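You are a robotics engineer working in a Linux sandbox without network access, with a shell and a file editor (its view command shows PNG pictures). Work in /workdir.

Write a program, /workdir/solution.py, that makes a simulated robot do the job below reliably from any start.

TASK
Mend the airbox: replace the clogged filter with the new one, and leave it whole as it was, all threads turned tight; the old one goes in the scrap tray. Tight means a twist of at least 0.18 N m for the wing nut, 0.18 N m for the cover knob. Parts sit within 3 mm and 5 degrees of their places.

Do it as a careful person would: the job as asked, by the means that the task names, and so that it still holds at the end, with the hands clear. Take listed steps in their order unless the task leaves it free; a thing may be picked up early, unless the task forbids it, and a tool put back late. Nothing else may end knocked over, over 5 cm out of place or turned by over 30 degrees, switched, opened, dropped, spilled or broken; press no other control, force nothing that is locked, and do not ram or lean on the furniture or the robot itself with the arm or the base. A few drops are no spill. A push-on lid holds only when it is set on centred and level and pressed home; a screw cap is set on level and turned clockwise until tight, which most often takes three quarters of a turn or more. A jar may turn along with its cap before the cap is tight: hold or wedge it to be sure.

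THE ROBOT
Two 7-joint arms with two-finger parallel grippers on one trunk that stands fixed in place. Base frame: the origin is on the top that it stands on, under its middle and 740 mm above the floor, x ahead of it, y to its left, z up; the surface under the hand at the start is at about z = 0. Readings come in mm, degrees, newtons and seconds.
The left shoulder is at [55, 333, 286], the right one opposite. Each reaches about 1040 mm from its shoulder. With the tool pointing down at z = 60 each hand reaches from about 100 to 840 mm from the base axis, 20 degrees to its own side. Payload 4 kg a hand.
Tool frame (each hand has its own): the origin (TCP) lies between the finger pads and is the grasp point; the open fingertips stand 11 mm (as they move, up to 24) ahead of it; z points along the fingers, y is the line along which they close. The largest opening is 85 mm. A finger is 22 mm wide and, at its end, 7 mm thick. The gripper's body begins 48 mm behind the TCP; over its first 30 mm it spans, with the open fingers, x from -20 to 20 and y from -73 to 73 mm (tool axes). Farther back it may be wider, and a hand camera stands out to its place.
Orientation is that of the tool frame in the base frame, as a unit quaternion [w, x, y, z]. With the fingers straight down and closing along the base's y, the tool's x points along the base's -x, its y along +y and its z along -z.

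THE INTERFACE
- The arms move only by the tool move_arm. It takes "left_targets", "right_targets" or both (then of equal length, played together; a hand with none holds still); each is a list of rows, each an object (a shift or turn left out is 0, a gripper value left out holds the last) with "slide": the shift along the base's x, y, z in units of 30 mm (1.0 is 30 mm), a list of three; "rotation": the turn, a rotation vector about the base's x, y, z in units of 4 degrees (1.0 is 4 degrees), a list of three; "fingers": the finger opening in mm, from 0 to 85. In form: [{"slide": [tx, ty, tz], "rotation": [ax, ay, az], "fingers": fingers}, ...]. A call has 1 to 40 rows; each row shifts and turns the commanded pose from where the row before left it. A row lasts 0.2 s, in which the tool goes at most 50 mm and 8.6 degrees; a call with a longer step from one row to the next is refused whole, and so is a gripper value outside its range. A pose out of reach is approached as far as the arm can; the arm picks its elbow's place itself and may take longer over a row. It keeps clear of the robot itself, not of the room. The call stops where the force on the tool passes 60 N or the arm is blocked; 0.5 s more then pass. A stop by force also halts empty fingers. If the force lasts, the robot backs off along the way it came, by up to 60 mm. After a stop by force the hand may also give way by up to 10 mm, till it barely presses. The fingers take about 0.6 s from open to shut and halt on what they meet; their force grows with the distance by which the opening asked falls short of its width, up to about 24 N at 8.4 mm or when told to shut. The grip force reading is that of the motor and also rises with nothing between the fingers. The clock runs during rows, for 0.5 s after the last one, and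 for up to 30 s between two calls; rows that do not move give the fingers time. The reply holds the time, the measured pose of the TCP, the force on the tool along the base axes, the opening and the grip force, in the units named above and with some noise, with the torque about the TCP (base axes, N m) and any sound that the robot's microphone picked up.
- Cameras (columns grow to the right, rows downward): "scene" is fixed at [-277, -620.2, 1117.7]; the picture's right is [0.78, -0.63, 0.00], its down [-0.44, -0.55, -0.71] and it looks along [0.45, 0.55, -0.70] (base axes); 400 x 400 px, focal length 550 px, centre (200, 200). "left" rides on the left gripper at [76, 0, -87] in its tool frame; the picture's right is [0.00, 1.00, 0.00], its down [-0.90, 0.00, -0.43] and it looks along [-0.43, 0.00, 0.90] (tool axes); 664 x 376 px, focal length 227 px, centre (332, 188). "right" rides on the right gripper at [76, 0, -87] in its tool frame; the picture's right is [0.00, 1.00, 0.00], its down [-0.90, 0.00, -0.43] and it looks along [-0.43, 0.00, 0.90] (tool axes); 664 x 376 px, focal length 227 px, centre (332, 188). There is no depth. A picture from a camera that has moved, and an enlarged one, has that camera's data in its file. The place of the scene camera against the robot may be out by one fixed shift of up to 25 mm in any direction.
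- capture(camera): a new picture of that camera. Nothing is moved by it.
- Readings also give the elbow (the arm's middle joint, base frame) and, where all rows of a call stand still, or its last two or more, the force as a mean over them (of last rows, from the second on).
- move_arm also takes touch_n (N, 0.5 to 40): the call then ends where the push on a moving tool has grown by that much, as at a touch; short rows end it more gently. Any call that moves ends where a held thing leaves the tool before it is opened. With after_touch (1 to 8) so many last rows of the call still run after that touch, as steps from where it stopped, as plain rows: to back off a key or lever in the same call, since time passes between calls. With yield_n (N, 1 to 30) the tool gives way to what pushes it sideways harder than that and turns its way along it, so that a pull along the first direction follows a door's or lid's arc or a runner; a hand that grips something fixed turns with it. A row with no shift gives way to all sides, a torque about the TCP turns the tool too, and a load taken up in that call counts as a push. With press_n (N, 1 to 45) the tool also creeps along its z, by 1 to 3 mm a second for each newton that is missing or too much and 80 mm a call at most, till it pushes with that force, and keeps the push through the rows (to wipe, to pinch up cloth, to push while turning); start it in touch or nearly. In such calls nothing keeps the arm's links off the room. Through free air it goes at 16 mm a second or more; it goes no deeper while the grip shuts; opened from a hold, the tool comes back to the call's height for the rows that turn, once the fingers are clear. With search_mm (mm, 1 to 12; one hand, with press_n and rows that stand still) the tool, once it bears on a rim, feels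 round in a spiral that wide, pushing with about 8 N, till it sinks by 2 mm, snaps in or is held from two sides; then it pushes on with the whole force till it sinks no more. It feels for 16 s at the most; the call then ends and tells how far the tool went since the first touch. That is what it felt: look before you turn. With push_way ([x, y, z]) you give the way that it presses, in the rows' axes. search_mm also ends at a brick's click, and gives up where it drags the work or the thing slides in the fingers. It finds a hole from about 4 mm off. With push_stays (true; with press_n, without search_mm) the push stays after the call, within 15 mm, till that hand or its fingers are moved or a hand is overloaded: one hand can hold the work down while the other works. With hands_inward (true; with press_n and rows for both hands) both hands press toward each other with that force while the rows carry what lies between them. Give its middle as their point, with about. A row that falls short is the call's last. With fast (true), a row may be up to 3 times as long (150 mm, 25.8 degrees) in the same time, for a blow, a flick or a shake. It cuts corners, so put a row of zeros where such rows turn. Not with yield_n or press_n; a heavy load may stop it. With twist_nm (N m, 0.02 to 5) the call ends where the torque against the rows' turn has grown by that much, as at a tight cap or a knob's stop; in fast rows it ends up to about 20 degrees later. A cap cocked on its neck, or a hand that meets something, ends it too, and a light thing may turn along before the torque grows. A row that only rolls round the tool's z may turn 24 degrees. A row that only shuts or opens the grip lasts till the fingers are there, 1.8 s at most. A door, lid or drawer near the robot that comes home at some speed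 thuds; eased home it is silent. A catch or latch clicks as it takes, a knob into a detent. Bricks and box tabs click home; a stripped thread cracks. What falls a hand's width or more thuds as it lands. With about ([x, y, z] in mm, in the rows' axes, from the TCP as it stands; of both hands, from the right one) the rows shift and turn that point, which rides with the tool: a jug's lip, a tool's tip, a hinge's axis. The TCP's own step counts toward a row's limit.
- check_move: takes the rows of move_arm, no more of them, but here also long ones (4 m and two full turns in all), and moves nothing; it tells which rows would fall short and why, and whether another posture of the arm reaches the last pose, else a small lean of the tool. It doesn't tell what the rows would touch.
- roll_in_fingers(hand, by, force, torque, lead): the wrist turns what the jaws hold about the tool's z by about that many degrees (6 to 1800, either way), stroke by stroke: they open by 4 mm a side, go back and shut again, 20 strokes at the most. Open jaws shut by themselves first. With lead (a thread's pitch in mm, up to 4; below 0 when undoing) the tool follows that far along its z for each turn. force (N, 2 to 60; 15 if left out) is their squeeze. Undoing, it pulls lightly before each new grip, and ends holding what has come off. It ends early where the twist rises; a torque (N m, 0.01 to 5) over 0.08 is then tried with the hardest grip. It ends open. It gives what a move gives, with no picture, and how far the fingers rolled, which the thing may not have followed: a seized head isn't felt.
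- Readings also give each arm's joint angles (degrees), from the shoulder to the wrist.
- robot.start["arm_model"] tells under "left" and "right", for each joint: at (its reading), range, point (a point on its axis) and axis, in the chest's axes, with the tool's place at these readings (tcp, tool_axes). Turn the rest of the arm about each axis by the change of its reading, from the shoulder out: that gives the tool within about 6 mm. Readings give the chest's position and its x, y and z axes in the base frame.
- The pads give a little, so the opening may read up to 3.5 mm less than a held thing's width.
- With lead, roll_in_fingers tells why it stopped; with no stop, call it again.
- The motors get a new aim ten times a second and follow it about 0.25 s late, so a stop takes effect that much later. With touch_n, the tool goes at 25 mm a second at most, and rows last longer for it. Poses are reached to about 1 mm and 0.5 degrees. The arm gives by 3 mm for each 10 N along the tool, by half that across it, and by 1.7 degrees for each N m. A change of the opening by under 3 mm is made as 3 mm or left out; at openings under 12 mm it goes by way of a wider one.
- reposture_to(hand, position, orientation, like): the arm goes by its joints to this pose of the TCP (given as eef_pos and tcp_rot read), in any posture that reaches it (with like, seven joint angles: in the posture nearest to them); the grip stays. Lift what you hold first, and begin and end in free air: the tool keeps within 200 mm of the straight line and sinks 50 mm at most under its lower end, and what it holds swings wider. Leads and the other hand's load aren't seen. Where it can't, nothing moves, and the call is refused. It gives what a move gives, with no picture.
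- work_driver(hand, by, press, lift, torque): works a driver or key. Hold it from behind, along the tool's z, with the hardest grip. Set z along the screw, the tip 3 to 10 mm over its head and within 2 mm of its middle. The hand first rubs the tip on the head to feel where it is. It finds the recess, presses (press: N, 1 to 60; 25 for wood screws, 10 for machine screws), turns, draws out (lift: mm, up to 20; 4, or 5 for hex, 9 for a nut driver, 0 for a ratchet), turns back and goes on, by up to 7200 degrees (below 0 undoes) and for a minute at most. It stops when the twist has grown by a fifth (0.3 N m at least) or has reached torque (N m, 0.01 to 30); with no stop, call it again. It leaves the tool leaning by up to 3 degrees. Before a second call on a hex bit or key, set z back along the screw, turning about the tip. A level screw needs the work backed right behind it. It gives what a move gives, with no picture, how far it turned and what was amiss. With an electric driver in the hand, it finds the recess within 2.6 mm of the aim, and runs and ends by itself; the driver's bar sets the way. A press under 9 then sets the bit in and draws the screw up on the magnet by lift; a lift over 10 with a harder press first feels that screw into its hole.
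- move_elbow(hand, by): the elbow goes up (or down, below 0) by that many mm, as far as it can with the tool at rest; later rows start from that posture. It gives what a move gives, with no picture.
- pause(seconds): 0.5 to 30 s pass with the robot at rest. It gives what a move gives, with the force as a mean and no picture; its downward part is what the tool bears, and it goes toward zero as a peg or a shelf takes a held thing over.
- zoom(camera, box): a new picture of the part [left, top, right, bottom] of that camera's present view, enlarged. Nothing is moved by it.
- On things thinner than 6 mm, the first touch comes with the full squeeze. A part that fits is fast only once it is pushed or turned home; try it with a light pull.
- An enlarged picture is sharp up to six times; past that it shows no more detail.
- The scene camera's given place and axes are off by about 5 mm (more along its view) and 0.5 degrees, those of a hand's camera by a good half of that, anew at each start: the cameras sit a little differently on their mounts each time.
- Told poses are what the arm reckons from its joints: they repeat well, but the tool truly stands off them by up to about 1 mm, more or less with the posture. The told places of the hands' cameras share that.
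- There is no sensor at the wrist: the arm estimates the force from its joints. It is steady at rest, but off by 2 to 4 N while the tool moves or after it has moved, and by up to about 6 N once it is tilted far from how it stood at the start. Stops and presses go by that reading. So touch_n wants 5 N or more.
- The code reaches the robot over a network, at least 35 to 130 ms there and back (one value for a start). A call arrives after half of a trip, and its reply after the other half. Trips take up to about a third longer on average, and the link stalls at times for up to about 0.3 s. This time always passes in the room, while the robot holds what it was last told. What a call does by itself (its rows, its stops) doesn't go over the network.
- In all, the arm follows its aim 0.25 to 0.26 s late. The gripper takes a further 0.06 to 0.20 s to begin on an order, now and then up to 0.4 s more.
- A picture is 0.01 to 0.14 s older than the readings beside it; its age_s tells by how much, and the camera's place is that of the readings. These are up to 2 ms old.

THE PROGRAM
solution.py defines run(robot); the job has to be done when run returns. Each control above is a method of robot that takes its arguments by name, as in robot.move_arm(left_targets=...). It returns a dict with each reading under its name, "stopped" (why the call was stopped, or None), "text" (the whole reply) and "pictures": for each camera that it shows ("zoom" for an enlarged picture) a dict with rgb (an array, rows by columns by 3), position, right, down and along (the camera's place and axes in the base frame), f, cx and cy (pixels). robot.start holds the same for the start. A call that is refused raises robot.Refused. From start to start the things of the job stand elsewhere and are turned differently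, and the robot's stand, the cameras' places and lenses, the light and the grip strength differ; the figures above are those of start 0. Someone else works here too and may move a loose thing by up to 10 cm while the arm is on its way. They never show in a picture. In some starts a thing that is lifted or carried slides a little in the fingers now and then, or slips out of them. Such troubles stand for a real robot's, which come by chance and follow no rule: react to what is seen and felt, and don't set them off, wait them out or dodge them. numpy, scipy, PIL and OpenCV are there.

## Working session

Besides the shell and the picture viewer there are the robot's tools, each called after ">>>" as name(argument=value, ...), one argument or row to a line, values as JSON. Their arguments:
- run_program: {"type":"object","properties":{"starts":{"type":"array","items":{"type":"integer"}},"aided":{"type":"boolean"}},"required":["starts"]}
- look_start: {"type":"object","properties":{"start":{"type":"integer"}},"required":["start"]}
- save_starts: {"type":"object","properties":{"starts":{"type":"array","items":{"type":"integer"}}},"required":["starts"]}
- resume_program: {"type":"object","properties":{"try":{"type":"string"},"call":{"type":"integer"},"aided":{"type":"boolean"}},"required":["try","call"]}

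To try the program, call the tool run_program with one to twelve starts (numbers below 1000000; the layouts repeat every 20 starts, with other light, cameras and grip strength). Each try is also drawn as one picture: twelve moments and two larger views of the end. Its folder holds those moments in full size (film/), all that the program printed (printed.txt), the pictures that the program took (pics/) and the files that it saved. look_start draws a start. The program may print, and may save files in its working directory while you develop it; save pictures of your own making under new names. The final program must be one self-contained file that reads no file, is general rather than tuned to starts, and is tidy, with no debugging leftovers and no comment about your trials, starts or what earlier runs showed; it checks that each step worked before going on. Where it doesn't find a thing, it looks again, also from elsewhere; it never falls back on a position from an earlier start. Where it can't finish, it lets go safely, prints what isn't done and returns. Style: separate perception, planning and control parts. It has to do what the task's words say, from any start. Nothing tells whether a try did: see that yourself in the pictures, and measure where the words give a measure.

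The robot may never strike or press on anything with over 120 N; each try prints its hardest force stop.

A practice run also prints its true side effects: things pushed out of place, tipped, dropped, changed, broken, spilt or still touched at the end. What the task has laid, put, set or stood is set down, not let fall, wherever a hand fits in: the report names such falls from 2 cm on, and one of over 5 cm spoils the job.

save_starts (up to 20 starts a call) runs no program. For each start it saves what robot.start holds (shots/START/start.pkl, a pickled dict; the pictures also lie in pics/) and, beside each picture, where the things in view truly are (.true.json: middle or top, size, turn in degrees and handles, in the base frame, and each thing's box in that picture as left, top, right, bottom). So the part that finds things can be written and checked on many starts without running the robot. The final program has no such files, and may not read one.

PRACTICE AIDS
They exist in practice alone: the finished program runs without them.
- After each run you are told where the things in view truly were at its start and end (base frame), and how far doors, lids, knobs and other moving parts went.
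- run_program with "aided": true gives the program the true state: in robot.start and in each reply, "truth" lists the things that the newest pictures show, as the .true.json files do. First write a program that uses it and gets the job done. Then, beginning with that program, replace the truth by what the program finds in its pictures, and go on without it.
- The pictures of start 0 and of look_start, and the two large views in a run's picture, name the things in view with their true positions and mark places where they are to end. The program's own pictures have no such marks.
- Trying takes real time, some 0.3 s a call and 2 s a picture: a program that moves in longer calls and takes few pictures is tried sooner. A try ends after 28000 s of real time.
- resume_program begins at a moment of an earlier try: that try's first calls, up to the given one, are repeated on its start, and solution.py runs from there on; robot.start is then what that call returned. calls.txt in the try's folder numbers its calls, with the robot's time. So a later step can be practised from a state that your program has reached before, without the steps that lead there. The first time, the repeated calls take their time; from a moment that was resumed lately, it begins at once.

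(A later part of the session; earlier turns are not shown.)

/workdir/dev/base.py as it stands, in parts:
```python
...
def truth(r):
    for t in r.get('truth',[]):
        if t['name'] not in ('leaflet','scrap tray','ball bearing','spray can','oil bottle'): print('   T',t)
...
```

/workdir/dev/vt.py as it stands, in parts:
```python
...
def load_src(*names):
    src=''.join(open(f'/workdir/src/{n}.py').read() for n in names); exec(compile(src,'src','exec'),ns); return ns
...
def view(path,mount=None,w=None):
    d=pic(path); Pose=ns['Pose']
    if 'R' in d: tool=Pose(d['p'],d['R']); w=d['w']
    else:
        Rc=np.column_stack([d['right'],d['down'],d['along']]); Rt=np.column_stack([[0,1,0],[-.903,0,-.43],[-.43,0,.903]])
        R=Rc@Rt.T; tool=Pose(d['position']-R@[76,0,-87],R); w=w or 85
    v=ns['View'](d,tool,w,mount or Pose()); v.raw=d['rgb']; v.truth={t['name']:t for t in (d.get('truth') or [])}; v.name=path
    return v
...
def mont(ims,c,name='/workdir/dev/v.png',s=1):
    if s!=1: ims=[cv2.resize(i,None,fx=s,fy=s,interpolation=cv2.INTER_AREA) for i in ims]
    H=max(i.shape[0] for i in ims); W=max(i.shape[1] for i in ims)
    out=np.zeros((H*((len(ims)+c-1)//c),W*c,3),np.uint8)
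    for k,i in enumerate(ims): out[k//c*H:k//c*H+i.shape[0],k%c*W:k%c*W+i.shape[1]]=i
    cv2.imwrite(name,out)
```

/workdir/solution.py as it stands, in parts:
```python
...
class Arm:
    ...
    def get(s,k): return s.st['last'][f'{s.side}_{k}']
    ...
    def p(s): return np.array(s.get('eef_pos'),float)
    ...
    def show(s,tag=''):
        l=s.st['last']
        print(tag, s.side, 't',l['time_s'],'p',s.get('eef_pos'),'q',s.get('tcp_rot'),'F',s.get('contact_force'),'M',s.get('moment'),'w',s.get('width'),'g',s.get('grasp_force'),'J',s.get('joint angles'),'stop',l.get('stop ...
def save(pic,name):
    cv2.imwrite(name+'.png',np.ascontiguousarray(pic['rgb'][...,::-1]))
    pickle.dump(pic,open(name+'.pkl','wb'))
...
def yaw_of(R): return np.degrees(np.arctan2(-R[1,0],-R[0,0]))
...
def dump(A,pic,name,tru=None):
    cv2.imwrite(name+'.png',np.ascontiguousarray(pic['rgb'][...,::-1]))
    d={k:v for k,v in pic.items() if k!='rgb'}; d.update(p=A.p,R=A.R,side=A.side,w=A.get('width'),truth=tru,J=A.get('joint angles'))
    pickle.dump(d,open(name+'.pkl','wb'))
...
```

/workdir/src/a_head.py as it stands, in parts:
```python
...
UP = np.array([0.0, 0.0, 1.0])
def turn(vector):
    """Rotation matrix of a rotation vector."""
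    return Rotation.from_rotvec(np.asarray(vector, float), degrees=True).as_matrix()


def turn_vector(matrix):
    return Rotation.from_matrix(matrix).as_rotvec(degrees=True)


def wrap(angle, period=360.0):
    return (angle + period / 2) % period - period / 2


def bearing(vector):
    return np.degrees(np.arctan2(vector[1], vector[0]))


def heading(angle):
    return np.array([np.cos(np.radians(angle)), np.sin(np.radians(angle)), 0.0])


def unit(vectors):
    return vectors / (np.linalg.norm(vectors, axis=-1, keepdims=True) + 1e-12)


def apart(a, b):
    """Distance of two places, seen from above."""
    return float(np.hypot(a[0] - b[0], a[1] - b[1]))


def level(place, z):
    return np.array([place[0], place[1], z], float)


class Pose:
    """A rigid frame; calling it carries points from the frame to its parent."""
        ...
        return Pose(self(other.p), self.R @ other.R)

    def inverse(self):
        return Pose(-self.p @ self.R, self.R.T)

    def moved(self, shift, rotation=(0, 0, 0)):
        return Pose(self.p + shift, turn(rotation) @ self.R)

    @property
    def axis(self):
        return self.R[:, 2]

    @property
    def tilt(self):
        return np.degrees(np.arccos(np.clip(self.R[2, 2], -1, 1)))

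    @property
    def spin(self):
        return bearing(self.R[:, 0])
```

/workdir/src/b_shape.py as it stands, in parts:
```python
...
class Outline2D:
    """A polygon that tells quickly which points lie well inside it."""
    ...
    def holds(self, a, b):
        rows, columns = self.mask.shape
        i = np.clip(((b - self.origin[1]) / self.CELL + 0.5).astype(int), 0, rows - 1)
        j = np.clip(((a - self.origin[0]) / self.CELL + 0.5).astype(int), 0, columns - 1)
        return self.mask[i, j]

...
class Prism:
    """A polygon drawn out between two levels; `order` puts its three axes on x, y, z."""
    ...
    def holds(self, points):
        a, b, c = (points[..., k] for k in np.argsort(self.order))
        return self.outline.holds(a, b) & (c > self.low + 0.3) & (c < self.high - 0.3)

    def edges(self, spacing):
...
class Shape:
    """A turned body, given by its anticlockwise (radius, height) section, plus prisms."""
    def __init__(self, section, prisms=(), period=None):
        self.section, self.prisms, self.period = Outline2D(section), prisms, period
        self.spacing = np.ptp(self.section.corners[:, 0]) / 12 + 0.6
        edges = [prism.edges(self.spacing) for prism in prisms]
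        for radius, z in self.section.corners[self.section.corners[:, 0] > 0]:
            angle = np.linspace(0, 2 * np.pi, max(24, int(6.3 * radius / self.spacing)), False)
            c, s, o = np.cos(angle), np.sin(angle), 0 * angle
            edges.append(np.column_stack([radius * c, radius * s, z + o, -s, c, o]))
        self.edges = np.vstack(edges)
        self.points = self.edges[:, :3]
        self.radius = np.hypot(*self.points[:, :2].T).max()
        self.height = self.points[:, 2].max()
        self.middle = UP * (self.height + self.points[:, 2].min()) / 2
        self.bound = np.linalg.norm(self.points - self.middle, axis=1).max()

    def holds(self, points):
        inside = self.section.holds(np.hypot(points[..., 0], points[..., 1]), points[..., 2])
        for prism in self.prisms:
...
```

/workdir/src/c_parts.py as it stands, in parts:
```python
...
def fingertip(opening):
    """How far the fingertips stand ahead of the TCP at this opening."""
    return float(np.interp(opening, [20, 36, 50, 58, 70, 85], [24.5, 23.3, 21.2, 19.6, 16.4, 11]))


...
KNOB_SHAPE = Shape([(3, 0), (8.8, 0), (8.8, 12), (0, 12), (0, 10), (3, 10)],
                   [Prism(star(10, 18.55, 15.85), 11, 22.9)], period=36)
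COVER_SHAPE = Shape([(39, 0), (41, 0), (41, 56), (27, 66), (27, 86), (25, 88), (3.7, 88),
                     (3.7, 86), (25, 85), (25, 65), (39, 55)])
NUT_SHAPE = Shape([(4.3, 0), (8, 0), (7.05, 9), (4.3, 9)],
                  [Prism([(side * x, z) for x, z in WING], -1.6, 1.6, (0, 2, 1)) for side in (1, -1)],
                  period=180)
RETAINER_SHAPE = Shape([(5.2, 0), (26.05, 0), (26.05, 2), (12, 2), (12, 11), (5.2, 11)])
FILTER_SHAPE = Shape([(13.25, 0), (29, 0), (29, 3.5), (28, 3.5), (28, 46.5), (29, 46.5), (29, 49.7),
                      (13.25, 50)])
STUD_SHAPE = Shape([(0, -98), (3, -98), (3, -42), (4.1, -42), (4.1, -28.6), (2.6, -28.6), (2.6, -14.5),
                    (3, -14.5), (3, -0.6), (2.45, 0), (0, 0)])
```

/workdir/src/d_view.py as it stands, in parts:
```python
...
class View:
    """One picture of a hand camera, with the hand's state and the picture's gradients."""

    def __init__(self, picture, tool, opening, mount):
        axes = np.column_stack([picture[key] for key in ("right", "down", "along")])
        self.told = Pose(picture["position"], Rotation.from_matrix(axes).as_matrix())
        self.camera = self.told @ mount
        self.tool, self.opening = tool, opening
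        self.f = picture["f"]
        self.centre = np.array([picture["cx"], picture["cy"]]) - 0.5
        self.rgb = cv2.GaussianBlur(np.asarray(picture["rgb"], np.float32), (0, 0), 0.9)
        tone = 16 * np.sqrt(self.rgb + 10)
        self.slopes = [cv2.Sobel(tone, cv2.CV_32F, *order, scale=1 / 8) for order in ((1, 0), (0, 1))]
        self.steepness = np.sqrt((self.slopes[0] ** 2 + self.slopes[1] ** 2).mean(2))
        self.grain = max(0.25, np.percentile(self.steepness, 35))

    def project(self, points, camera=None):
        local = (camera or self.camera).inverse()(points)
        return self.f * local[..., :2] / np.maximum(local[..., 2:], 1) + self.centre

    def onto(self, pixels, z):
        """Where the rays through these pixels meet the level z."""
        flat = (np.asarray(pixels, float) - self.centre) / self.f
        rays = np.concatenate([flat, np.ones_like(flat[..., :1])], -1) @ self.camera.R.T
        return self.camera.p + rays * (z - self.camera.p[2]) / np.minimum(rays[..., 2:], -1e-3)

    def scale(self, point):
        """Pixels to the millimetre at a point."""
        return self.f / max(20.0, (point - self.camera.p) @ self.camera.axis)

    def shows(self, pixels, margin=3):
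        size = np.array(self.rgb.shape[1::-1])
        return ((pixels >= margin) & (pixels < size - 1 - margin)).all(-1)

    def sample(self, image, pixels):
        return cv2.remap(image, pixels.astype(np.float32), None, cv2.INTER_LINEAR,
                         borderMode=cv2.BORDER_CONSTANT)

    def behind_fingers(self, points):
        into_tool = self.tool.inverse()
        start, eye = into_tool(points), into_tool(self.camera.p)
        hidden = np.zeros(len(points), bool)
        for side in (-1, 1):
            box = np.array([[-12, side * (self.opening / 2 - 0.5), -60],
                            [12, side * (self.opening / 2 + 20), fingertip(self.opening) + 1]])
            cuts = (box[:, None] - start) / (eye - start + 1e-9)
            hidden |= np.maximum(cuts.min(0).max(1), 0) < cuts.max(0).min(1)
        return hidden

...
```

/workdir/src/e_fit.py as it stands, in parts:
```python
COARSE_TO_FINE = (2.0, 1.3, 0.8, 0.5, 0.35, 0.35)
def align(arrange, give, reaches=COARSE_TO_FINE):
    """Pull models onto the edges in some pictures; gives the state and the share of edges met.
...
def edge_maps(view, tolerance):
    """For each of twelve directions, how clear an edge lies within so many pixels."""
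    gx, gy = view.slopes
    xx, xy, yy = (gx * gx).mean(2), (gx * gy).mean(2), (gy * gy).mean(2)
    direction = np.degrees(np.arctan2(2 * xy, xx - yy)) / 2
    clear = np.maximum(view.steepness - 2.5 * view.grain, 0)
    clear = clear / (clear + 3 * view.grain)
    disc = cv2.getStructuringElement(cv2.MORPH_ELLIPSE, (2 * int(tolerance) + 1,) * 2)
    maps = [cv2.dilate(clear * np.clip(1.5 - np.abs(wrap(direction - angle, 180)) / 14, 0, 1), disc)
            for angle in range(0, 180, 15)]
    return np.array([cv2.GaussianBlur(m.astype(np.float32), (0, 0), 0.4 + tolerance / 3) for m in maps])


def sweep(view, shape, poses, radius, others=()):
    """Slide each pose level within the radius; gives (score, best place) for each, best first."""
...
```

View /workdir/dev/v.png

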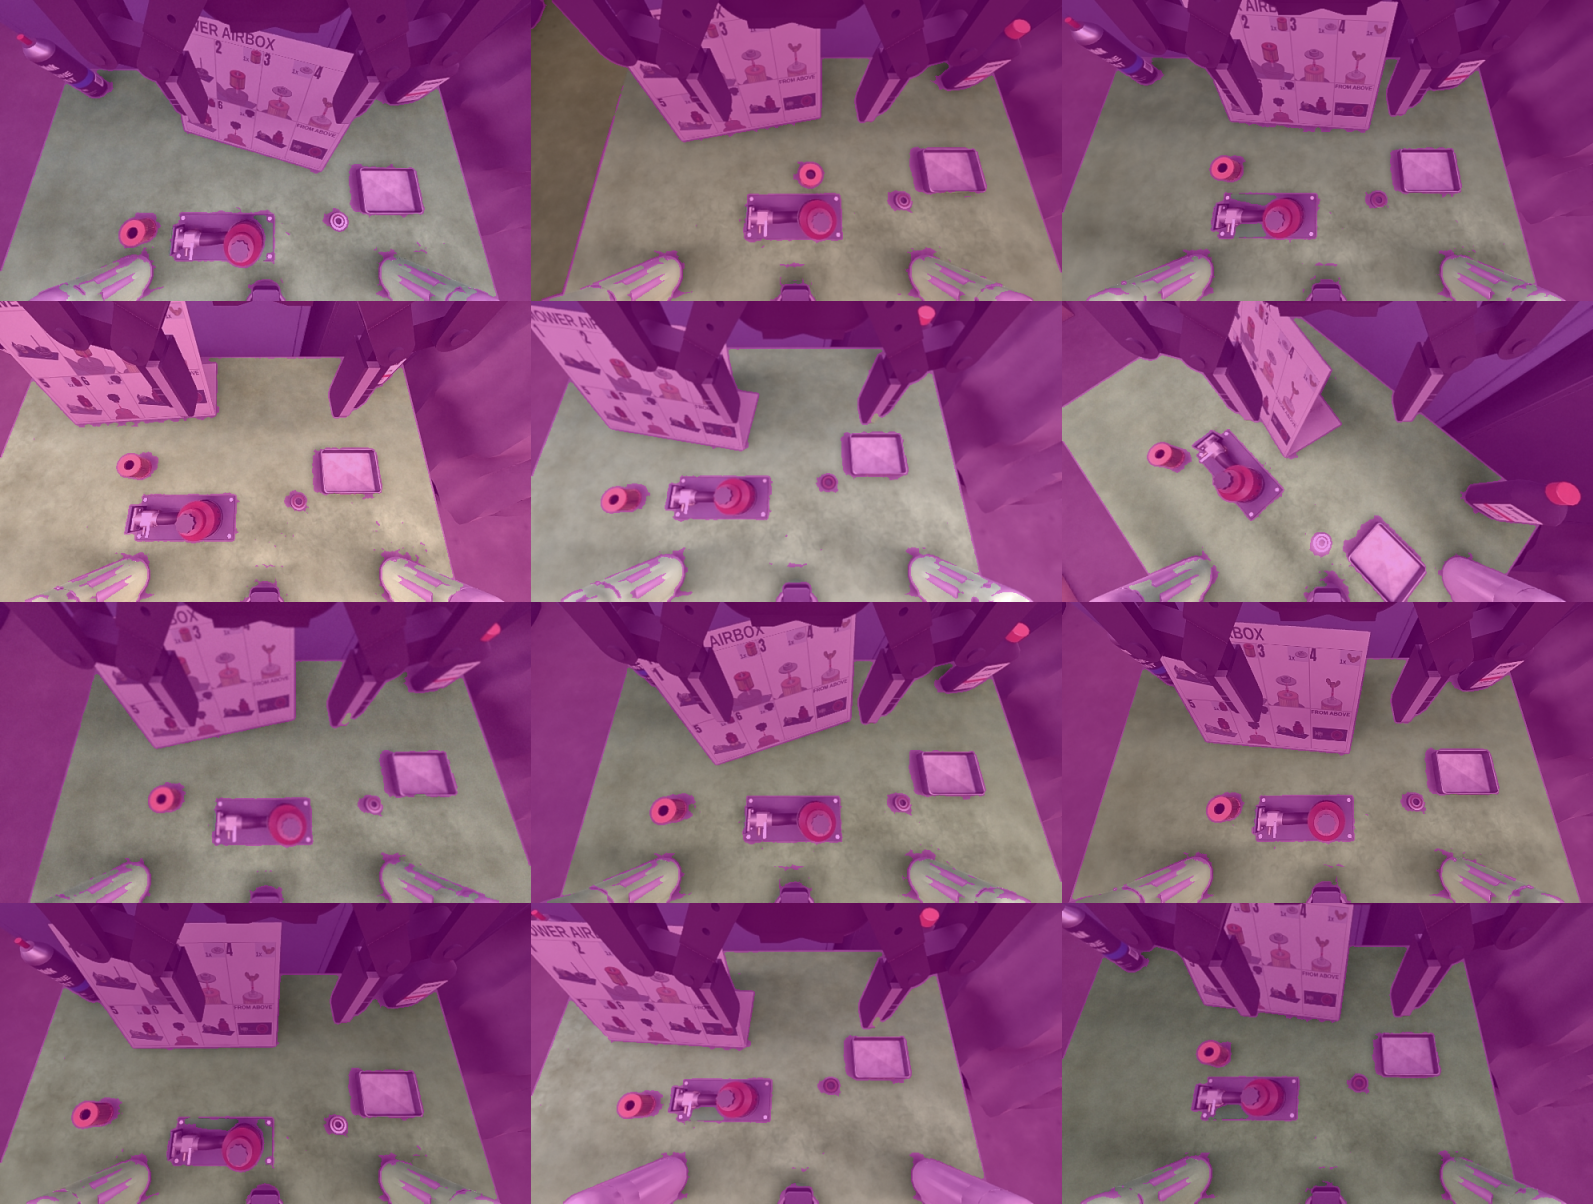

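```bash
cd /workdir/dev; cat > t6.py <<'E'
from vt import *
globals().update(load_src('a_head','b_shape','c_parts','d_view','e_fit'))
np.set_printoptions(precision=2,suppress=True,linewidth=200)
def body(sh):
    g=np.random.default_rng(0).uniform(-1,1,(20000,3))*sh.bound+sh.middle; return g[sh.holds(g)][:400]
def stat(tag,v,sh,po,wb):
    px=v.project(po(body(sh))); px=px[v.shows(px)]; c=np.log((v.sample(v.rgb,px[None])[0]+4)/wb)
    print(tag,'RG',np.percentile(c[:,0]-c[:,1],[15,50,85]),'GB',np.percentile(c[:,1]-c[:,2],[15,50,85]),'L',np.percentile(c.mean(1),[15,50,85]))
def white(v):
    g=np.mgrid[120:420:10,-350:350:10,0:1].reshape(3,-1).T; px=v.project(g); return np.median(v.sample(v.rgb,px[v.shows(px)][None])[0],0)+4
for k in (1,2,4,7,12):
    R=f'/workdir/runs/012_start{k}/'; wb=white(view(R+'sv_m')); v=view(R+'cal2'); c=level(v.truth['airbox cover']['centre'],36)
    po=sweep(v,COVER_SHAPE,[Pose(c)],10)[0][1]; stat('cover',v,COVER_SHAPE,po,wb); stat('knob',v,KNOB_SHAPE,po.moved([0,0,88]),wb)
    wb=white(view(R+'sv_l')); v=view(R+'f0'); po=sweep(v,FILTER_SHAPE,[Pose(level(v.truth['new filter']['centre'],0))],10)[0][1]; stat('filter',v,FILTER_SHAPE,po,wb)
m=Pose([-1.46,-0.02,-6.31],turn([.55,-.25,-.11])); R='/workdir/runs/008_start0/'
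v=view(R+'f_nut',m); wb=np.median(v.rgb.reshape(-1,3),0)+4; stat('nut',v,NUT_SHAPE,Pose([150.35,29.54,0],turn([0,0,144])),wb)
stat('nut',view(R+'a_open',m),NUT_SHAPE,Pose([250,150,97],turn([0,0,-90])),wb)
stat('ret',view(R+'i_ret',m),RETAINER_SHAPE,Pose([199.4,-79.7,0]),wb); stat('old',view(R+'k_tray',m),FILTER_SHAPE,Pose([369.9,-229.6,4]),wb)
E
python3 t6.py; ls /workdir/runs/012_start1/film | head -20; cd /workdir; python3 - <<'E'
import cv2,glob,numpy as np
fs=[sorted(glob.glob(f'runs/012_start{k}/film/*'))[i] for k,i in ((1,2),(3,1),(9,2),(12,3))]
ims=[cv2.resize(cv2.imread(f),(700,700)) for f in fs]; print(cv2.imread(fs[0]).shape)
cv2.imwrite('dev/v.png',np.vstack([np.hstack(ims[:2]),np.hstack(ims[2:])]))
E
```

```text
cover RG [0.04 0.62 0.91] GB [-0.04  0.01  0.07] L [-1.02 -0.7  -0.47]
knob RG [0.03 0.04 0.06] GB [-0.03 -0.01  0.01] L [-1.19 -1.02 -0.65]
filter RG [0.31 0.54 0.59] GB [0.25 0.29 0.88] L [-1.86 -0.25 -0.02]
cover RG [0.04 0.61 0.83] GB [-0.02  0.03  0.08] L [-0.77 -0.41 -0.29]
knob RG [0.02 0.05 0.1 ] GB [-0.03  0.01  0.02] L [-1.28 -0.76 -0.33]
filter RG [0.42 0.54 0.55] GB [0.23 0.26 0.29] L [-1.32  0.04  0.08]
cover RG [0.04 0.61 0.81] GB [-0.    0.03  0.07] L [-0.75 -0.57 -0.38]
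knob RG [0.03 0.04 0.05] GB [0.01 0.02 0.03] L [-0.75 -0.67 -0.62]
filter RG [0.31 0.38 0.59] GB [0.18 0.23 0.85] L [-1.64 -0.07  0.13]
cover RG [0.04 0.65 0.83] GB [-0.02  0.03  0.07] L [-0.86 -0.43 -0.29]
knob RG [0.02 0.05 0.13] GB [-0.03  0.01  0.03] L [-1.43 -0.78 -0.32]
filter RG [0.32 0.53 0.58] GB [0.23 0.27 0.86] L [-1.67 -0.2   0.1 ]
cover RG [0.03 0.65 0.85] GB [-0.    0.03  0.07] L [-0.78 -0.48 -0.33]
knob RG [0.01 0.03 0.1 ] GB [-0.    0.02  0.03] L [-1.22 -0.63 -0.42]
filter RG [0.27 0.54 0.56] GB [0.23 0.26 0.3 ] L [-1.27 -0.02  0.02]
nut RG [-0.03  0.07  0.13] GB [0.23 0.35 0.53] L [-0.67  0.13  0.36]
nut RG [-0.03  0.05  0.12] GB [0.01 0.2  0.5 ] L [-0.69 -0.04  0.39]
ret RG [-0.03 -0.02  0.  ] GB [-0.04 -0.03  0.  ] L [0.13 0.2  0.28]
old RG [0.13 0.15 0.17] GB [0.09 0.11 0.14] L [-0.94 -0.01  0.06]
00_0s.png
01_14s.png
02_20s.png
03_33s.png
04_41s.png
05_52s.png
06_58s.png
07_69s.png
08_75s.png
09_86s.png
10_92s.png
11_102s.png
(400, 640, 3)
```

View /workdir/dev/v.png

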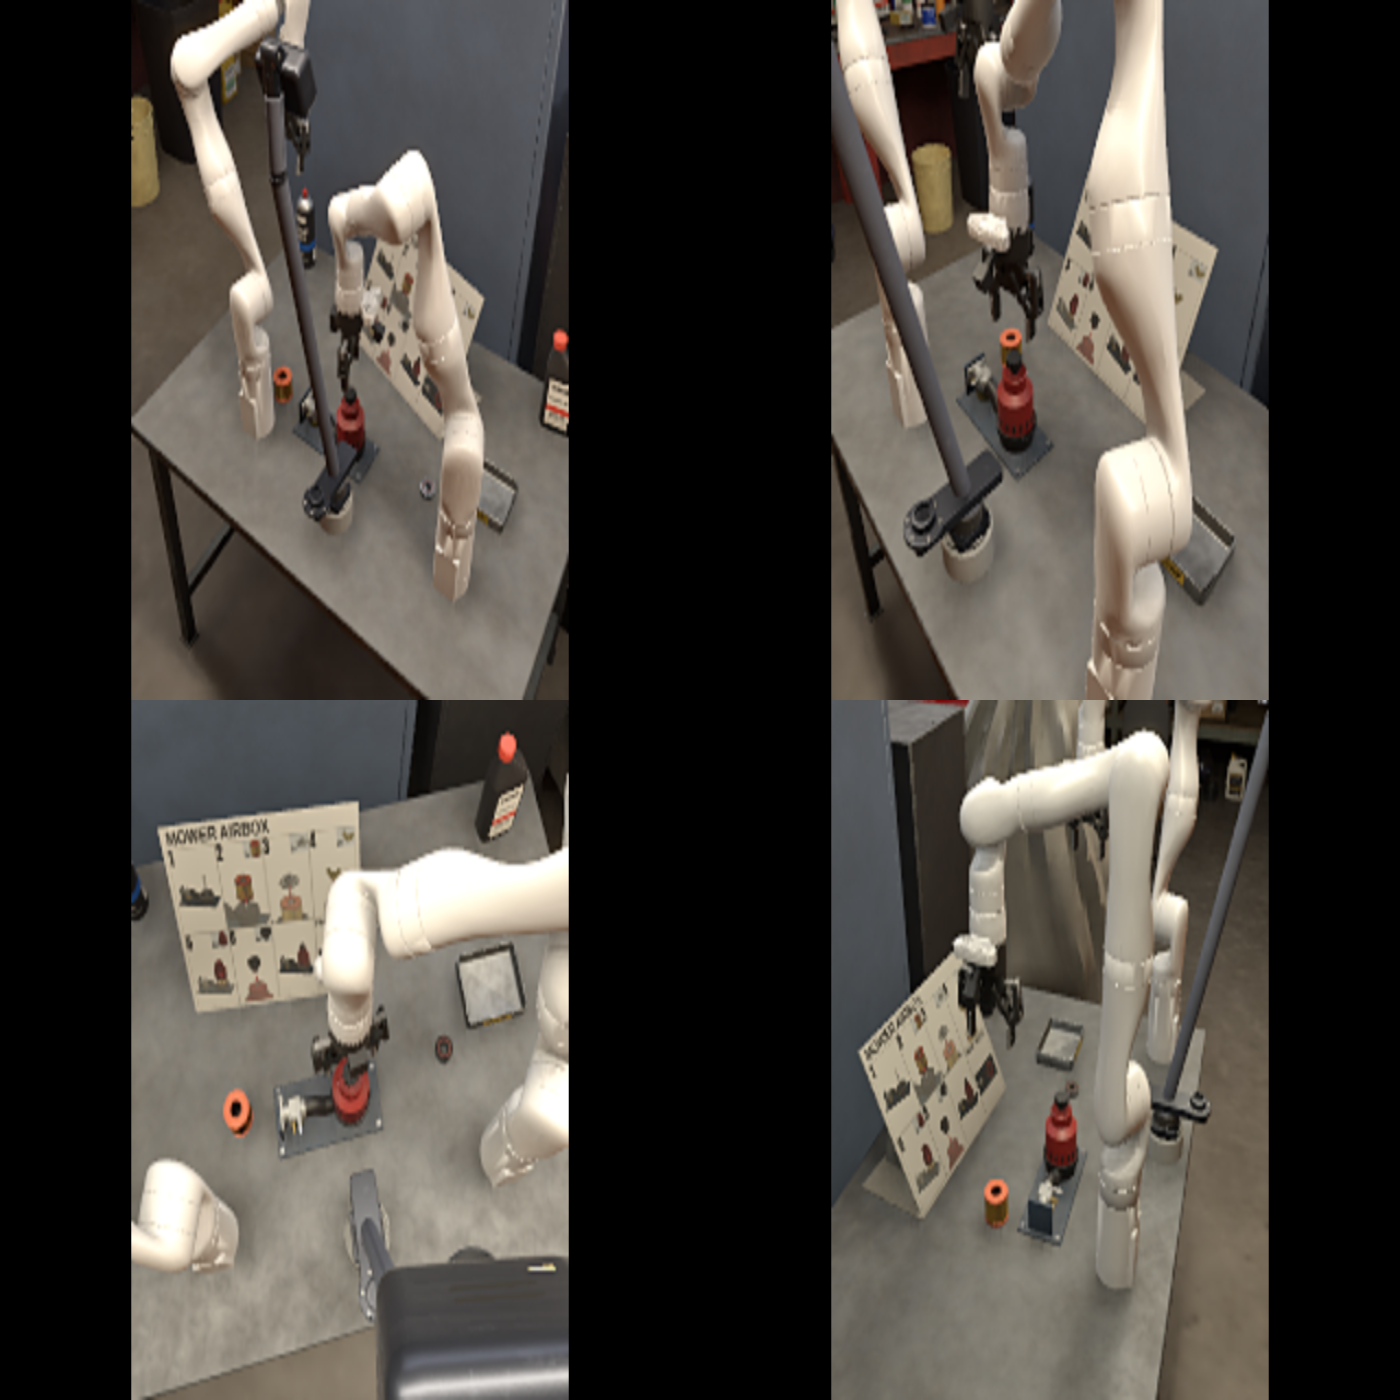

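```bash
cd /workdir/src; python3 - <<'E'
s=open('a_head.py').read()
s=s.replace('''    @property
    def spin(self):
        return bearing(self.R[:, 0])
''','''    @property
    def spin(self):
        return yaw_of(self.R)
''').replace('''def wrap(angle''','''def yaw_of(matrix):
    """The part of a rotation that is about the vertical."""
    _, _, z, w = Rotation.from_matrix(matrix).as_quat()
    return wrap(2 * np.degrees(np.arctan2(z, w)))


def wrap(angle''')
s+='''

def upright(place, spin=0.0):
    return Pose(place, turn(UP * spin))


def disc(radius):
    return cv2.getStructuringElement(cv2.MORPH_ELLIPSE, (2 * int(radius) + 1,) * 2)


DOWN = np.diag([-1.0, 1.0, -1.0])


def tool_pose(place, yaw, lean=0.0):
    """The fingers point down, turned by yaw and leaning about the line they close along."""
    return Pose(place, turn(UP * yaw) @ turn([0, lean, 0]) @ DOWN)


def tool_yaw(tool):
    return yaw_of(tool.R @ DOWN)
'''
open('a_head.py','w').write(s)
s=open('b_shape.py').read()
s=s.replace('''        self.section, self.prisms, self.period = Outline2D(section), prisms, period
        self.spacing = np.ptp(self.section.corners[:, 0]) / 12 + 0.6
''','''        self.section, self.prisms, self.period = Outline2D(section), prisms, period
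        outlines = [self.section] + [prism.outline for prism in prisms]
        self.spacing = 0.5 + max(outline.corners[:, 0].max() for outline in outlines) / 20
''').replace('''        self.bound = np.linalg.norm(self.points - self.middle, axis=1).max()
''','''        self.bound = np.linalg.norm(self.points - self.middle, axis=1).max()
        lattice = self.middle + self.bound * np.mgrid[-1:1:37j, -1:1:37j, -1:1:37j].reshape(3, -1).T
        self.bulk = lattice[self.holds(lattice)]
''')
open('b_shape.py','w').write(s)
s=open('c_parts.py').read()
s+='''TRAY_SHAPE = Shape([(0, 0), (0, 1), (-1, 0)],
                   [Prism([(75, -53), (75, 53), (68, 60), (-68, 60), (-75, 53), (-75, -53), (-68, -60),
                           (68, -60)], 29.5, 30)], period=180)
STUD_TOP = 134.0
DISH_RADIUS, DISH_TOP = 47.0, 41.0
TRAY_FLOOR = 4.0

# Colours, as ranges of log(red / green) and log(green / blue) against the table's grey.
RED = ((0.35, 9), (-0.2, 0.16))
ORANGE = ((0.25, 9), (0.17, 9))
BRASS = ((-0.1, 0.24), (0.17, 9))
BROWN = ((0.07, 0.26), (0.04, 0.22))
GREY = ((-0.15, 0.15), (-0.15, 0.15))


@dataclass(eq=False)
class Part:
    name: str
    shape: Shape
    colour: tuple
    seat: float = 0.0       # height of its foot in the airbox
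    pinch: float = 0.0      # height over its foot at which the pads take it
    bite: float = 0.0       # how far the fingertips reach past that
    width: float = 0.0      # what the jaws then read
    opening: float = 0.0    # opening to come down on it with
    pitch: float = 0.0      # of its thread, if it has one
    thread: float = 0.0     # height of its foot where the thread begins to take
    pose: Pose = None       # where it was last seen

    @property
    def middle(self):
        return self.pose(self.shape.middle)


def make_parts():
    """Knob, cover, wing nut, retainer, old filter, new filter, tray."""
    return (Part("cover knob", KNOB_SHAPE, GREY, 124, 16, 9.5, 35.3, 54, 1.0, 129.6),
            Part("cover", COVER_SHAPE, RED, 36, 79, 8, 53.8, 76),
            Part("wing nut", NUT_SHAPE, BRASS, 97, 5, 3, 14.6, 46, 1.25, 104.8),
            Part("retainer", RETAINER_SHAPE, GREY, 86, 7, 2.5, 24, 42),
            Part("clogged filter", FILTER_SHAPE, BROWN, 36, 40, 9, 57.8, 82),
            Part("new filter", FILTER_SHAPE, ORANGE, 36, 40, 9, 57.8, 82),
            Part("scrap tray", TRAY_SHAPE, GREY))
'''
open('c_parts.py','w').write(s)
s=open('d_view.py').read()
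s=s.replace("def __init__(self, picture, tool, opening, mount):","def __init__(self, picture, tool, opening, mount, grey):")
s=s.replace("self.tool, self.opening = tool, opening","self.tool, self.opening, self.grey = tool, opening, grey")
s=s.replace('''    def behind_fingers(''','''    def table_pixels(self):
        """Pixels spread over the table's top in front of the robot."""
        pixels = self.project(np.mgrid[120:460:10, -400:400:10, 0:1].reshape(3, -1).T)
        return np.round(pixels[self.shows(pixels)]).astype(int)

    def coloured(self, colour):
        """Mask of the pixels of this colour."""
        red, green, blue = np.moveaxis(np.log((self.rgb + 4) / (self.grey + 4)), 2, 0)
        (low, high), (least, most) = colour
        return (low < red - green) & (red - green < high) & (least < green - blue) & (green - blue < most)

    def behind_fingers(''')
open('d_view.py','w').write(s)
s=open('e_fit.py').read()
s=s.replace('''    disc = cv2.getStructuringElement(cv2.MORPH_ELLIPSE, (2 * int(tolerance) + 1,) * 2)
''','').replace("0, 1), disc)","0, 1), disc(tolerance))")
open('e_fit.py','w').write(s)
E
sed -i "s/mount or Pose());/mount or Pose(),d.get('grey',np.array([135,128,117.])));/" ../dev/vt.py
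cat > f_find.py <<'E'


LEAST_MERIT = 0.3


def spins(part, step):
    """The turns about its axis under which a part has to be looked for."""
    period = part.shape.period
    return np.arange(0, period, step) if period else [part.pose.spin if part.pose else 0.0]


def colour_share(view, part, pose):
    pixels = np.round(view.project(pose(part.shape.bulk))).astype(int)
    pixels = pixels[view.shows(pixels)]
    return view.coloured(part.colour)[pixels[:, 1], pixels[:, 0]].mean() if len(pixels) else 1.0


def recognise(view, part, poses, radius, others=(), tilt=0.01):
    """The part's pose, if the picture shows it near one of these poses."""
    give = [9, 9, 4, tilt, tilt, 6 if part.shape.period else 0.01]
    best, merit = None, LEAST_MERIT
    for _, pose in sweep(view, part.shape, poses, radius, others)[:3]:
        pose, met = refine([view], part.shape, pose, give, others)
        met *= min(1.0, colour_share(view, part, pose) / 0.15)
        if met > merit:
            best, merit = pose, met
    return best


def on_level(view, part, pose, z, others=()):
    """Fit again with the part's height held at z, which makes its place more exact."""
    eye, middle = view.camera.p, pose(part.shape.middle)
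    shift = (middle - eye) * (z - pose.p[2]) / (middle[2] - eye[2])
    give = [3, 3, 0.05, 0.01, 0.01, 4 if part.shape.period else 0.01]
    return refine([view], part.shape, pose.moved(shift), give, others, COARSE_TO_FINE[2:])[0]


def on_axis(view, part, pose, stud, others=()):
    """Fit again with the part held on the stud's axis, which makes its height more exact."""
    eye, middle = view.camera.p, pose(part.shape.middle)
    ray = middle - eye
    z = pose.p[2] + ray[2] * ((stud - middle)[:2] @ ray[:2]) / (ray[:2] @ ray[:2])
    give = [0.03, 0.03, 3, 0.01, 0.01, 4]
    return refine([view], part.shape, upright(level(stud, z), pose.spin), give, others,
                  COARSE_TO_FINE[1:])[0]


def calibrate(views, cover, knob):
    """From several views of the shut airbox: the camera's mount, the cover's and knob's poses."""
    rows, offsets, turns = [], [], []
    for view in views:
        above = [(knob.shape, cover.pose.moved(UP * cover.shape.height))]
        pose = recognise(view, cover, [cover.pose], 18, above)
        if pose is None:
            return None
        rows.append(np.hstack([np.eye(3)[:, :2], -view.told.R]))
        offsets.append(pose.p - UP * cover.seat)
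        tops = [upright(pose.p + UP * cover.shape.height, spin) for spin in spins(knob, 4)]
        turns.append(np.exp(2j * np.pi * sweep(view, knob.shape, tops, 2)[0][1].spin / knob.shape.period))
    guess = np.linalg.lstsq(np.vstack(rows), np.concatenate(offsets), rcond=None)[0]
    spin = np.angle(sum(turns)) * knob.shape.period / (2 * np.pi)

    def unpack(state):
        return (Pose(guess[2:] + state[:3], turn(state[3:6])),
                upright(level(guess[:2] + state[6:8], cover.seat)),
                upright(level(guess[:2] + state[8:10], knob.seat), spin + state[10]))

    def arrange(state):
        mount, below, above = unpack(state)
        terms = []
        for view, stray in zip(views, state[11:].reshape(-1, 3)):
            terms.append((view, mount, cover.shape, below.moved(stray), [(knob.shape, above)]))
            terms.append((view, mount, knob.shape, above.moved(stray), ()))
        return terms

    state, met = align(arrange, [3] * 3 + [0.4] * 3 + [3] * 4 + [5] + [0.15] * 3 * len(views))
    return unpack(state) if met > LEAST_MERIT else None


def bare_table(view):
    """Mask of the table's top where nothing lies on it: the wide stretch without sharp edges."""
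    sharp = 2.2 + 1.5 * view.grain
    calm = cv2.erode((view.steepness < sharp).astype(np.uint8), disc(2))
    labels = ndimage.label(calm)[0]
    pixels = view.table_pixels()
    votes = np.bincount(labels[pixels[:, 1], pixels[:, 0]], minlength=2)
    bare = cv2.dilate((labels == 1 + votes[1:].argmax()).astype(np.uint8), disc(2)) > 0
    labels = ndimage.label(~bare)[0]
    return ~np.isin(labels, labels[~bare & (view.steepness > 1.7 * sharp)])


def likely_places(view, part, z):
    """Places at height z where a wide picture shows a patch of the part's colour and size."""
    mask = ~bare_table(view) if part.colour is GREY else view.coloured(part.colour)
    mask = ndimage.binary_fill_holes(cv2.morphologyEx(mask.astype(np.uint8), cv2.MORPH_CLOSE, disc(2)))
    depth = cv2.GaussianBlur(cv2.distanceTransform(mask.astype(np.uint8), cv2.DIST_L2, 5), (0, 0), 1.5)
    rows, columns = np.nonzero((depth > 0.8) & (depth == ndimage.maximum_filter(depth, 11)))
    found = []
    for place, size in zip(view.onto(np.column_stack([columns, rows]), z), depth[rows, columns]):
        share = size / view.scale(place) / part.shape.bound
        if 0.15 < share < 1.6 and 20 < place[0] < 750 and abs(place[1]) < 700:
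            found.append((abs(np.log(share / 0.7)), place))
    places = []
    for _, place in sorted(found, key=lambda item: item[0]):
        if all(apart(place, other) > 0.5 * part.shape.bound for other in places):
            places.append(place)
    return places


class TableMap:
    """How high things may stand on each cell of the table, carved from wide pictures."""

    CELL, CORNER, SIZE, CEILING = 5.0, np.array([-100.0, -750.0]), (190, 300), 280

    def __init__(self, views):
        self.places = np.moveaxis(np.indices(self.SIZE), 0, -1) * self.CELL + self.CORNER
        self.heights = np.full(self.SIZE, self.CEILING, np.float32)
        for view in views:
            bare = bare_table(view).astype(np.float32)
            for z in range(0, self.CEILING, 10):
                points = np.dstack([self.places, np.full(self.SIZE, z)])
                free = view.sample(bare, view.project(points)) > 0.5
                self.heights[free] = np.minimum(self.heights[free], z)

    def around(self, place, radius):
        return np.linalg.norm(self.places - place[:2], axis=2) < radius

    def cells(self, points):
        index = np.round((points[..., :2] - self.CORNER) / self.CELL).astype(int)
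        return tuple(np.moveaxis(np.clip(index, 0, np.array(self.SIZE) - 1), -1, 0))
E
cat > g_plan.py <<'E'


# ======================================================================================
# Planning
# ======================================================================================

class Reach:
    """What one arm reaches with its elbow up."""

    def __init__(self, model, chest):
        points = np.array(model["point"], float)
        self.shoulder = points[1] + chest
        self.upper = np.linalg.norm(points[3] - points[1])
        self.fore = np.linalg.norm(points[5] - points[3])
        self.hand = np.linalg.norm(model["tcp"] - points[5])

    def to_wrist(self, tool):
        return tool.p - self.hand * tool.axis - self.shoulder

    def easy_yaw(self, tool):
        """The tool's yaw at which the last joint is in the middle of its range."""
        return bearing(self.to_wrist(tool)) + 180

    def strain(self, tool):
        """Near 0 for an easy pose, more towards the joints' limits, infinite past them."""
        span = self.to_wrist(tool)
        length = np.linalg.norm(span)
        if not 275 < length < self.upper + self.fore - 35:
            return np.inf
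        inner = np.arccos((self.fore ** 2 + length ** 2 - self.upper ** 2) / (2 * self.fore * length))
        slope = np.arcsin(span[2] / length) - inner
        forearm = np.cos(slope) * heading(bearing(span)) + np.sin(slope) * UP
        bend = np.degrees(np.arccos(np.clip(forearm @ tool.axis, -1, 1)))
        if bend > 112:
            return np.inf
        twist = wrap(tool_yaw(tool) - self.easy_yaw(tool))
        return ((length - 480) / 190) ** 6 + (bend / 105) ** 8 + (twist / 130) ** 6


def gripper_points(opening):
    """Points on the underside of the gripper, in the tool frame."""
    tip, jaw = fingertip(opening), opening / 2
    slabs = [((-11, 11), (jaw, jaw + 9), tip), ((-11, 11), (jaw + 9, jaw + 22), tip - 16),
             ((-14, 14), (jaw + 22, min(73, jaw + 40)), -20), ((-20, 20), (0, 73), -48),
             ((-45, 45), (0, 50), -78), ((50, 100), (0, 35), -68), ((-80, 80), (0, 50), -160)]
    points = np.vstack([np.mgrid[x0:x1:(2 + (x1 - x0) // 14) * 1j, y0:y1:(2 + (y1 - y0) // 14) * 1j,
                                 z:z:1j].reshape(3, -1).T for (x0, x1), (y0, y1), z in slabs])
    return np.vstack([points, points * [1, -1, 1]])


def grip_on(part, pose, yaw, lean=0.0):
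    """The tool's pose for holding an upright part."""
    axis = tool_pose(pose.p, yaw, lean).axis
    corner = part.bite * np.cos(np.radians(lean)) + 9 * abs(np.sin(np.radians(lean)))
    rise = max(0.0, corner - max(part.bite, part.pinch - 2))
    pinch = pose(UP * part.pinch) + UP * rise
    return tool_pose(pinch - (fingertip(part.width) - part.bite) * axis, yaw, lean)


def grip_yaws(part, pose, step=15):
    """The yaws at which the jaws lie flat on the part."""
    return pose.spin + np.arange(0, 360, part.shape.period or step)


def glide(start, goal, yaw_change, step):
    """Poses from start to goal, at most a row apart, with the yaw going the way given."""
    leans = [turn(-UP * tool_yaw(pose)) @ pose.R for pose in (start, goal)]
    tipping = turn_vector(leans[1] @ leans[0].T)
    degrees = np.hypot(yaw_change, np.linalg.norm(tipping))
    count = int(np.ceil(max(np.linalg.norm(goal.p - start.p) / step, degrees / 8, 1)))
    return [Pose(start.p + share * (goal.p - start.p),
                 turn(UP * (tool_yaw(start) + share * yaw_change)) @ turn(share * tipping) @ leans[0])
            for share in np.arange(1, count + 1) / count]


class Terrain:
    """What is in the way when one part is handled: the table's map and all other parts."""

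    MARGINS = ((5, 60.0), (15, 4.0), (30, 1.0))     # mm, and the cost of coming nearer than that

    def __init__(self, table, stud, parts):
        self.table, self.stud = table, stud
        heights = table.heights.copy()
        columns = [(stud, 8, STUD_TOP)]
        for part in parts:
            points = part.pose(part.shape.points)
            columns.append((part.middle, max(apart(p, part.middle) for p in points), points[:, 2].max()))
        for place, radius, top in columns:
            cells = table.around(place, radius + 2)
            heights[cells] = np.maximum(heights[cells], top)
        self.room = ndimage.distance_transform_edt(heights == 0) * table.CELL
        self.grown = [cv2.dilate(heights, disc(margin / table.CELL)) for margin, _ in self.MARGINS]

    def crowding(self, tool, opening):
        points = tool(gripper_points(opening))
        cells = self.table.cells(points)
        return sum(cost * ((grown[cells] > 0) & (points[:, 2] < grown[cells] + margin / 2)).any()
                   for grown, (margin, cost) in zip(self.grown, self.MARGINS))

    def clear_height(self, path, points):
        """How high the TCP has to be for these points of the tool to pass over everything."""
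        offsets = np.array([points @ pose.R.T for pose in path])
        places = offsets + np.array([pose.p for pose in path])[:, None]
        return (self.grown[1][self.table.cells(places)] + 10 - offsets[..., 2]).max()

    def best_grip(self, reach, part, pose, lean, yaw=None):
        """Cost and tool pose of the best way to hold the part there, near this yaw if one is given."""
        options = [(np.inf, None)]
        for angle in grip_yaws(part, pose):
            tool = grip_on(part, pose, angle, lean)
            cost = reach.strain(tool) + (lean / 25) ** 2
            if cost < np.inf:
                cost += self.crowding(tool, part.opening)
                options.append((cost + (0 if yaw is None else abs(wrap(angle - yaw)) / 200), tool))
        return min(options, key=lambda option: option[0])

    def free_spots(self, part, near):
        """Bare places to stand the part on, the handiest first."""
        places, room = self.table.places[::4, ::4].reshape(-1, 2), self.room[::4, ::4].ravel()
        to_stud = np.linalg.norm(places - self.stud[:2], axis=1)
        spare = room - part.shape.radius
        cost = (to_stud + np.linalg.norm(places - near[:2], axis=1)) / 2 + 3 * np.maximum(50 - spare, 0)
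        usable = np.flatnonzero((spare > 22) & (to_stud > 85 + part.shape.radius))
        return [level(places[k], 0) for k in usable[np.argsort(cost[usable])]]
E
cat > h_hand.py <<'E'


# ======================================================================================
# Control
# ======================================================================================

class Mishap(Exception):
    """A step went wrong; it may be tried again."""


class Hand:
    """One arm with its gripper and camera."""

    TOUCH = 6.0     # N

    def __init__(self, robot, side, readings):
        self.robot, self.side, self.readings = robot, side, readings
        self.reach = Reach(readings["arm_model"][side], np.array(readings["chest position"]))
        self.aim = self.pose            # the commanded pose
        self.mount = Pose()             # how its camera sits off the place that is told
        self.grey = None                # the table's colour as its camera sees it
        self.load, self.hold = None, None       # the part it holds, and its pose in the tool frame

    def reading(self, name):
        return np.array(self.readings[f"{self.side}_{name}"], float)

    @property
    def pose(self):
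        return Pose(self.reading("eef_pos"), Rotation.from_quat(np.roll(self.reading("tcp_rot"), -1)).as_matrix())

    @property
    def width(self):
        return float(self.reading("width"))

    @property
    def twist(self):
        return self.reading("moment")[2]

    def send(self, rows, **options):
        """Play the rows; tells why they were stopped, if they were."""
        reply = self.robot.move_arm(**{f"{self.side}_targets": rows}, **options)
        self.readings.update(reply)
        return reply["stopped"]

    def follow(self, path, fingers=None, linger=0, **options):
        """Go through these poses; tells whether a touch or twist that was asked for ended it."""
        for first in range(0, len(path), 36):
            poses = [self.aim] + path[first:first + 36]
            rows = [{"slide": ((b.p - a.p) / 30).tolist(), "rotation": (turn_vector(b.R @ a.R.T) / 4).tolist()}
                    for a, b in zip(poses, poses[1:])]
            if fingers is not None:
                rows[0]["fingers"] = float(fingers)
            stopped = self.send(rows + [{}] * linger, **options)
            felt = bool(stopped) and "as was asked" in stopped
            self.aim = self.on_line(poses) if felt else self.pose if stopped else poses[-1]
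            if self.load and self.width < self.load.width - 6:
                self.load.pose, self.load = self.pose @ self.hold, None
                raise Mishap("it slipped out of the fingers")
            if felt:
                return True
            if stopped:
                raise Mishap(stopped.split(";")[0])
        return False

    def on_line(self, poses):
        """The commanded pose after a touch: on the line of these poses, as far as the tool got."""
        way, here = unit(poses[-1].p - poses[0].p), self.pose
        turned = wrap(tool_yaw(here) - tool_yaw(poses[0])) * (not np.allclose(poses[0].R, poses[1].R, atol=0.01))
        return poses[0].moved(way * ((here.p - poses[0].p) @ way), UP * turned)

    def path_to(self, goal, step=45):
        """The straight path, rolling the way that keeps the last joint within its range."""
        joint = self.reading("joint angles")[6] * (1 if self.side == "right" else -1)
        easy = [self.reach.easy_yaw(pose) for pose in (self.aim, goal)]
        now = joint + wrap(tool_yaw(self.aim) - easy[0] - joint)
        change = wrap(tool_yaw(goal) - tool_yaw(self.aim))
        then = now + change - wrap(easy[1] - easy[0])
        return glide(self.aim, goal, change - 360 * np.sign(then) * (abs(then) > 190), step)

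    def move(self, goal, step=45, **options):
        """Go to a pose through free air, and make sure of being there."""
        for _ in range(3):
            if self.follow(self.path_to(goal, step), **options):
                return True
            miss = self.pose.p - goal.p
            if np.linalg.norm(miss) < 2.5 and np.linalg.norm(turn_vector(self.pose.R @ goal.R.T)) < 1.5:
                self.aim = self.aim.moved(0.25 * miss)
                return False
            self.aim = self.pose
        raise Mishap(f"the {self.side} arm did not get where it was sent")

    def rise(self, by, step=3, **options):
        """Shift straight up, or down, whatever the tool bears."""
        return self.follow(glide(self.aim, self.aim.moved(UP * by), 0, step), **options)

    def feel_down(self, z):
        """Lower the TCP to this height; tells whether it came to bear on something on the way."""
        while self.aim.p[2] > z + 0.1:
            if self.rise(z - self.aim.p[2], step=4, touch_n=self.TOUCH) or self.pose.p[2] > z + 1.2:
                before = self.pose.p[2]
                self.rise(-2.5)
                if before - self.pose.p[2] < 1.2:
                    self.rise(self.pose.p[2] - self.aim.p[2] - 0.5)
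                    return True
        return False

    def helix(self, axis, angle, pitch, step):
        """Poses that turn the tool about an upright axis as a thread of this pitch does."""
        count = int(np.ceil(abs(angle) / step))
        arm = self.aim.p - level(axis, self.aim.p[2])
        return [self.aim.moved(turn(UP * a) @ arm - arm + UP * pitch * a / 360, UP * a)
                for a in angle * np.arange(1, count + 1) / count]

    def roll(self, angle, pitch=0.0, **options):
        """Turn an upright tool about its own axis; anticlockwise from above is positive."""
        return self.follow(self.helix(self.aim.p, angle, pitch, 20), **options)

    def fingers(self, opening):
        self.send([{"fingers": float(opening)}, {}, {}])

    def close(self, part):
        self.fingers(0)
        if not -3 < self.width - part.width < 5:
            raise Mishap("the fingers did not close on it squarely")
        self.load, self.hold = part, self.pose.inverse() @ part.pose

    def release(self):
        part, self.load = self.load, None
        part.pose = self.pose @ self.hold
        self.fingers(part.opening)

    def look(self, point=None, half=None):
        """A picture: the whole view, or `half` mm to each side of a point, enlarged."""
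        picture = self.robot.capture(camera=self.side)["pictures"][self.side] if point is None else \
            self.robot.zoom(camera=self.side, box=self.box_around(point, half))["pictures"]["zoom"]
        view = View(picture, self.pose, self.width, self.mount, self.grey)
        if point is None:
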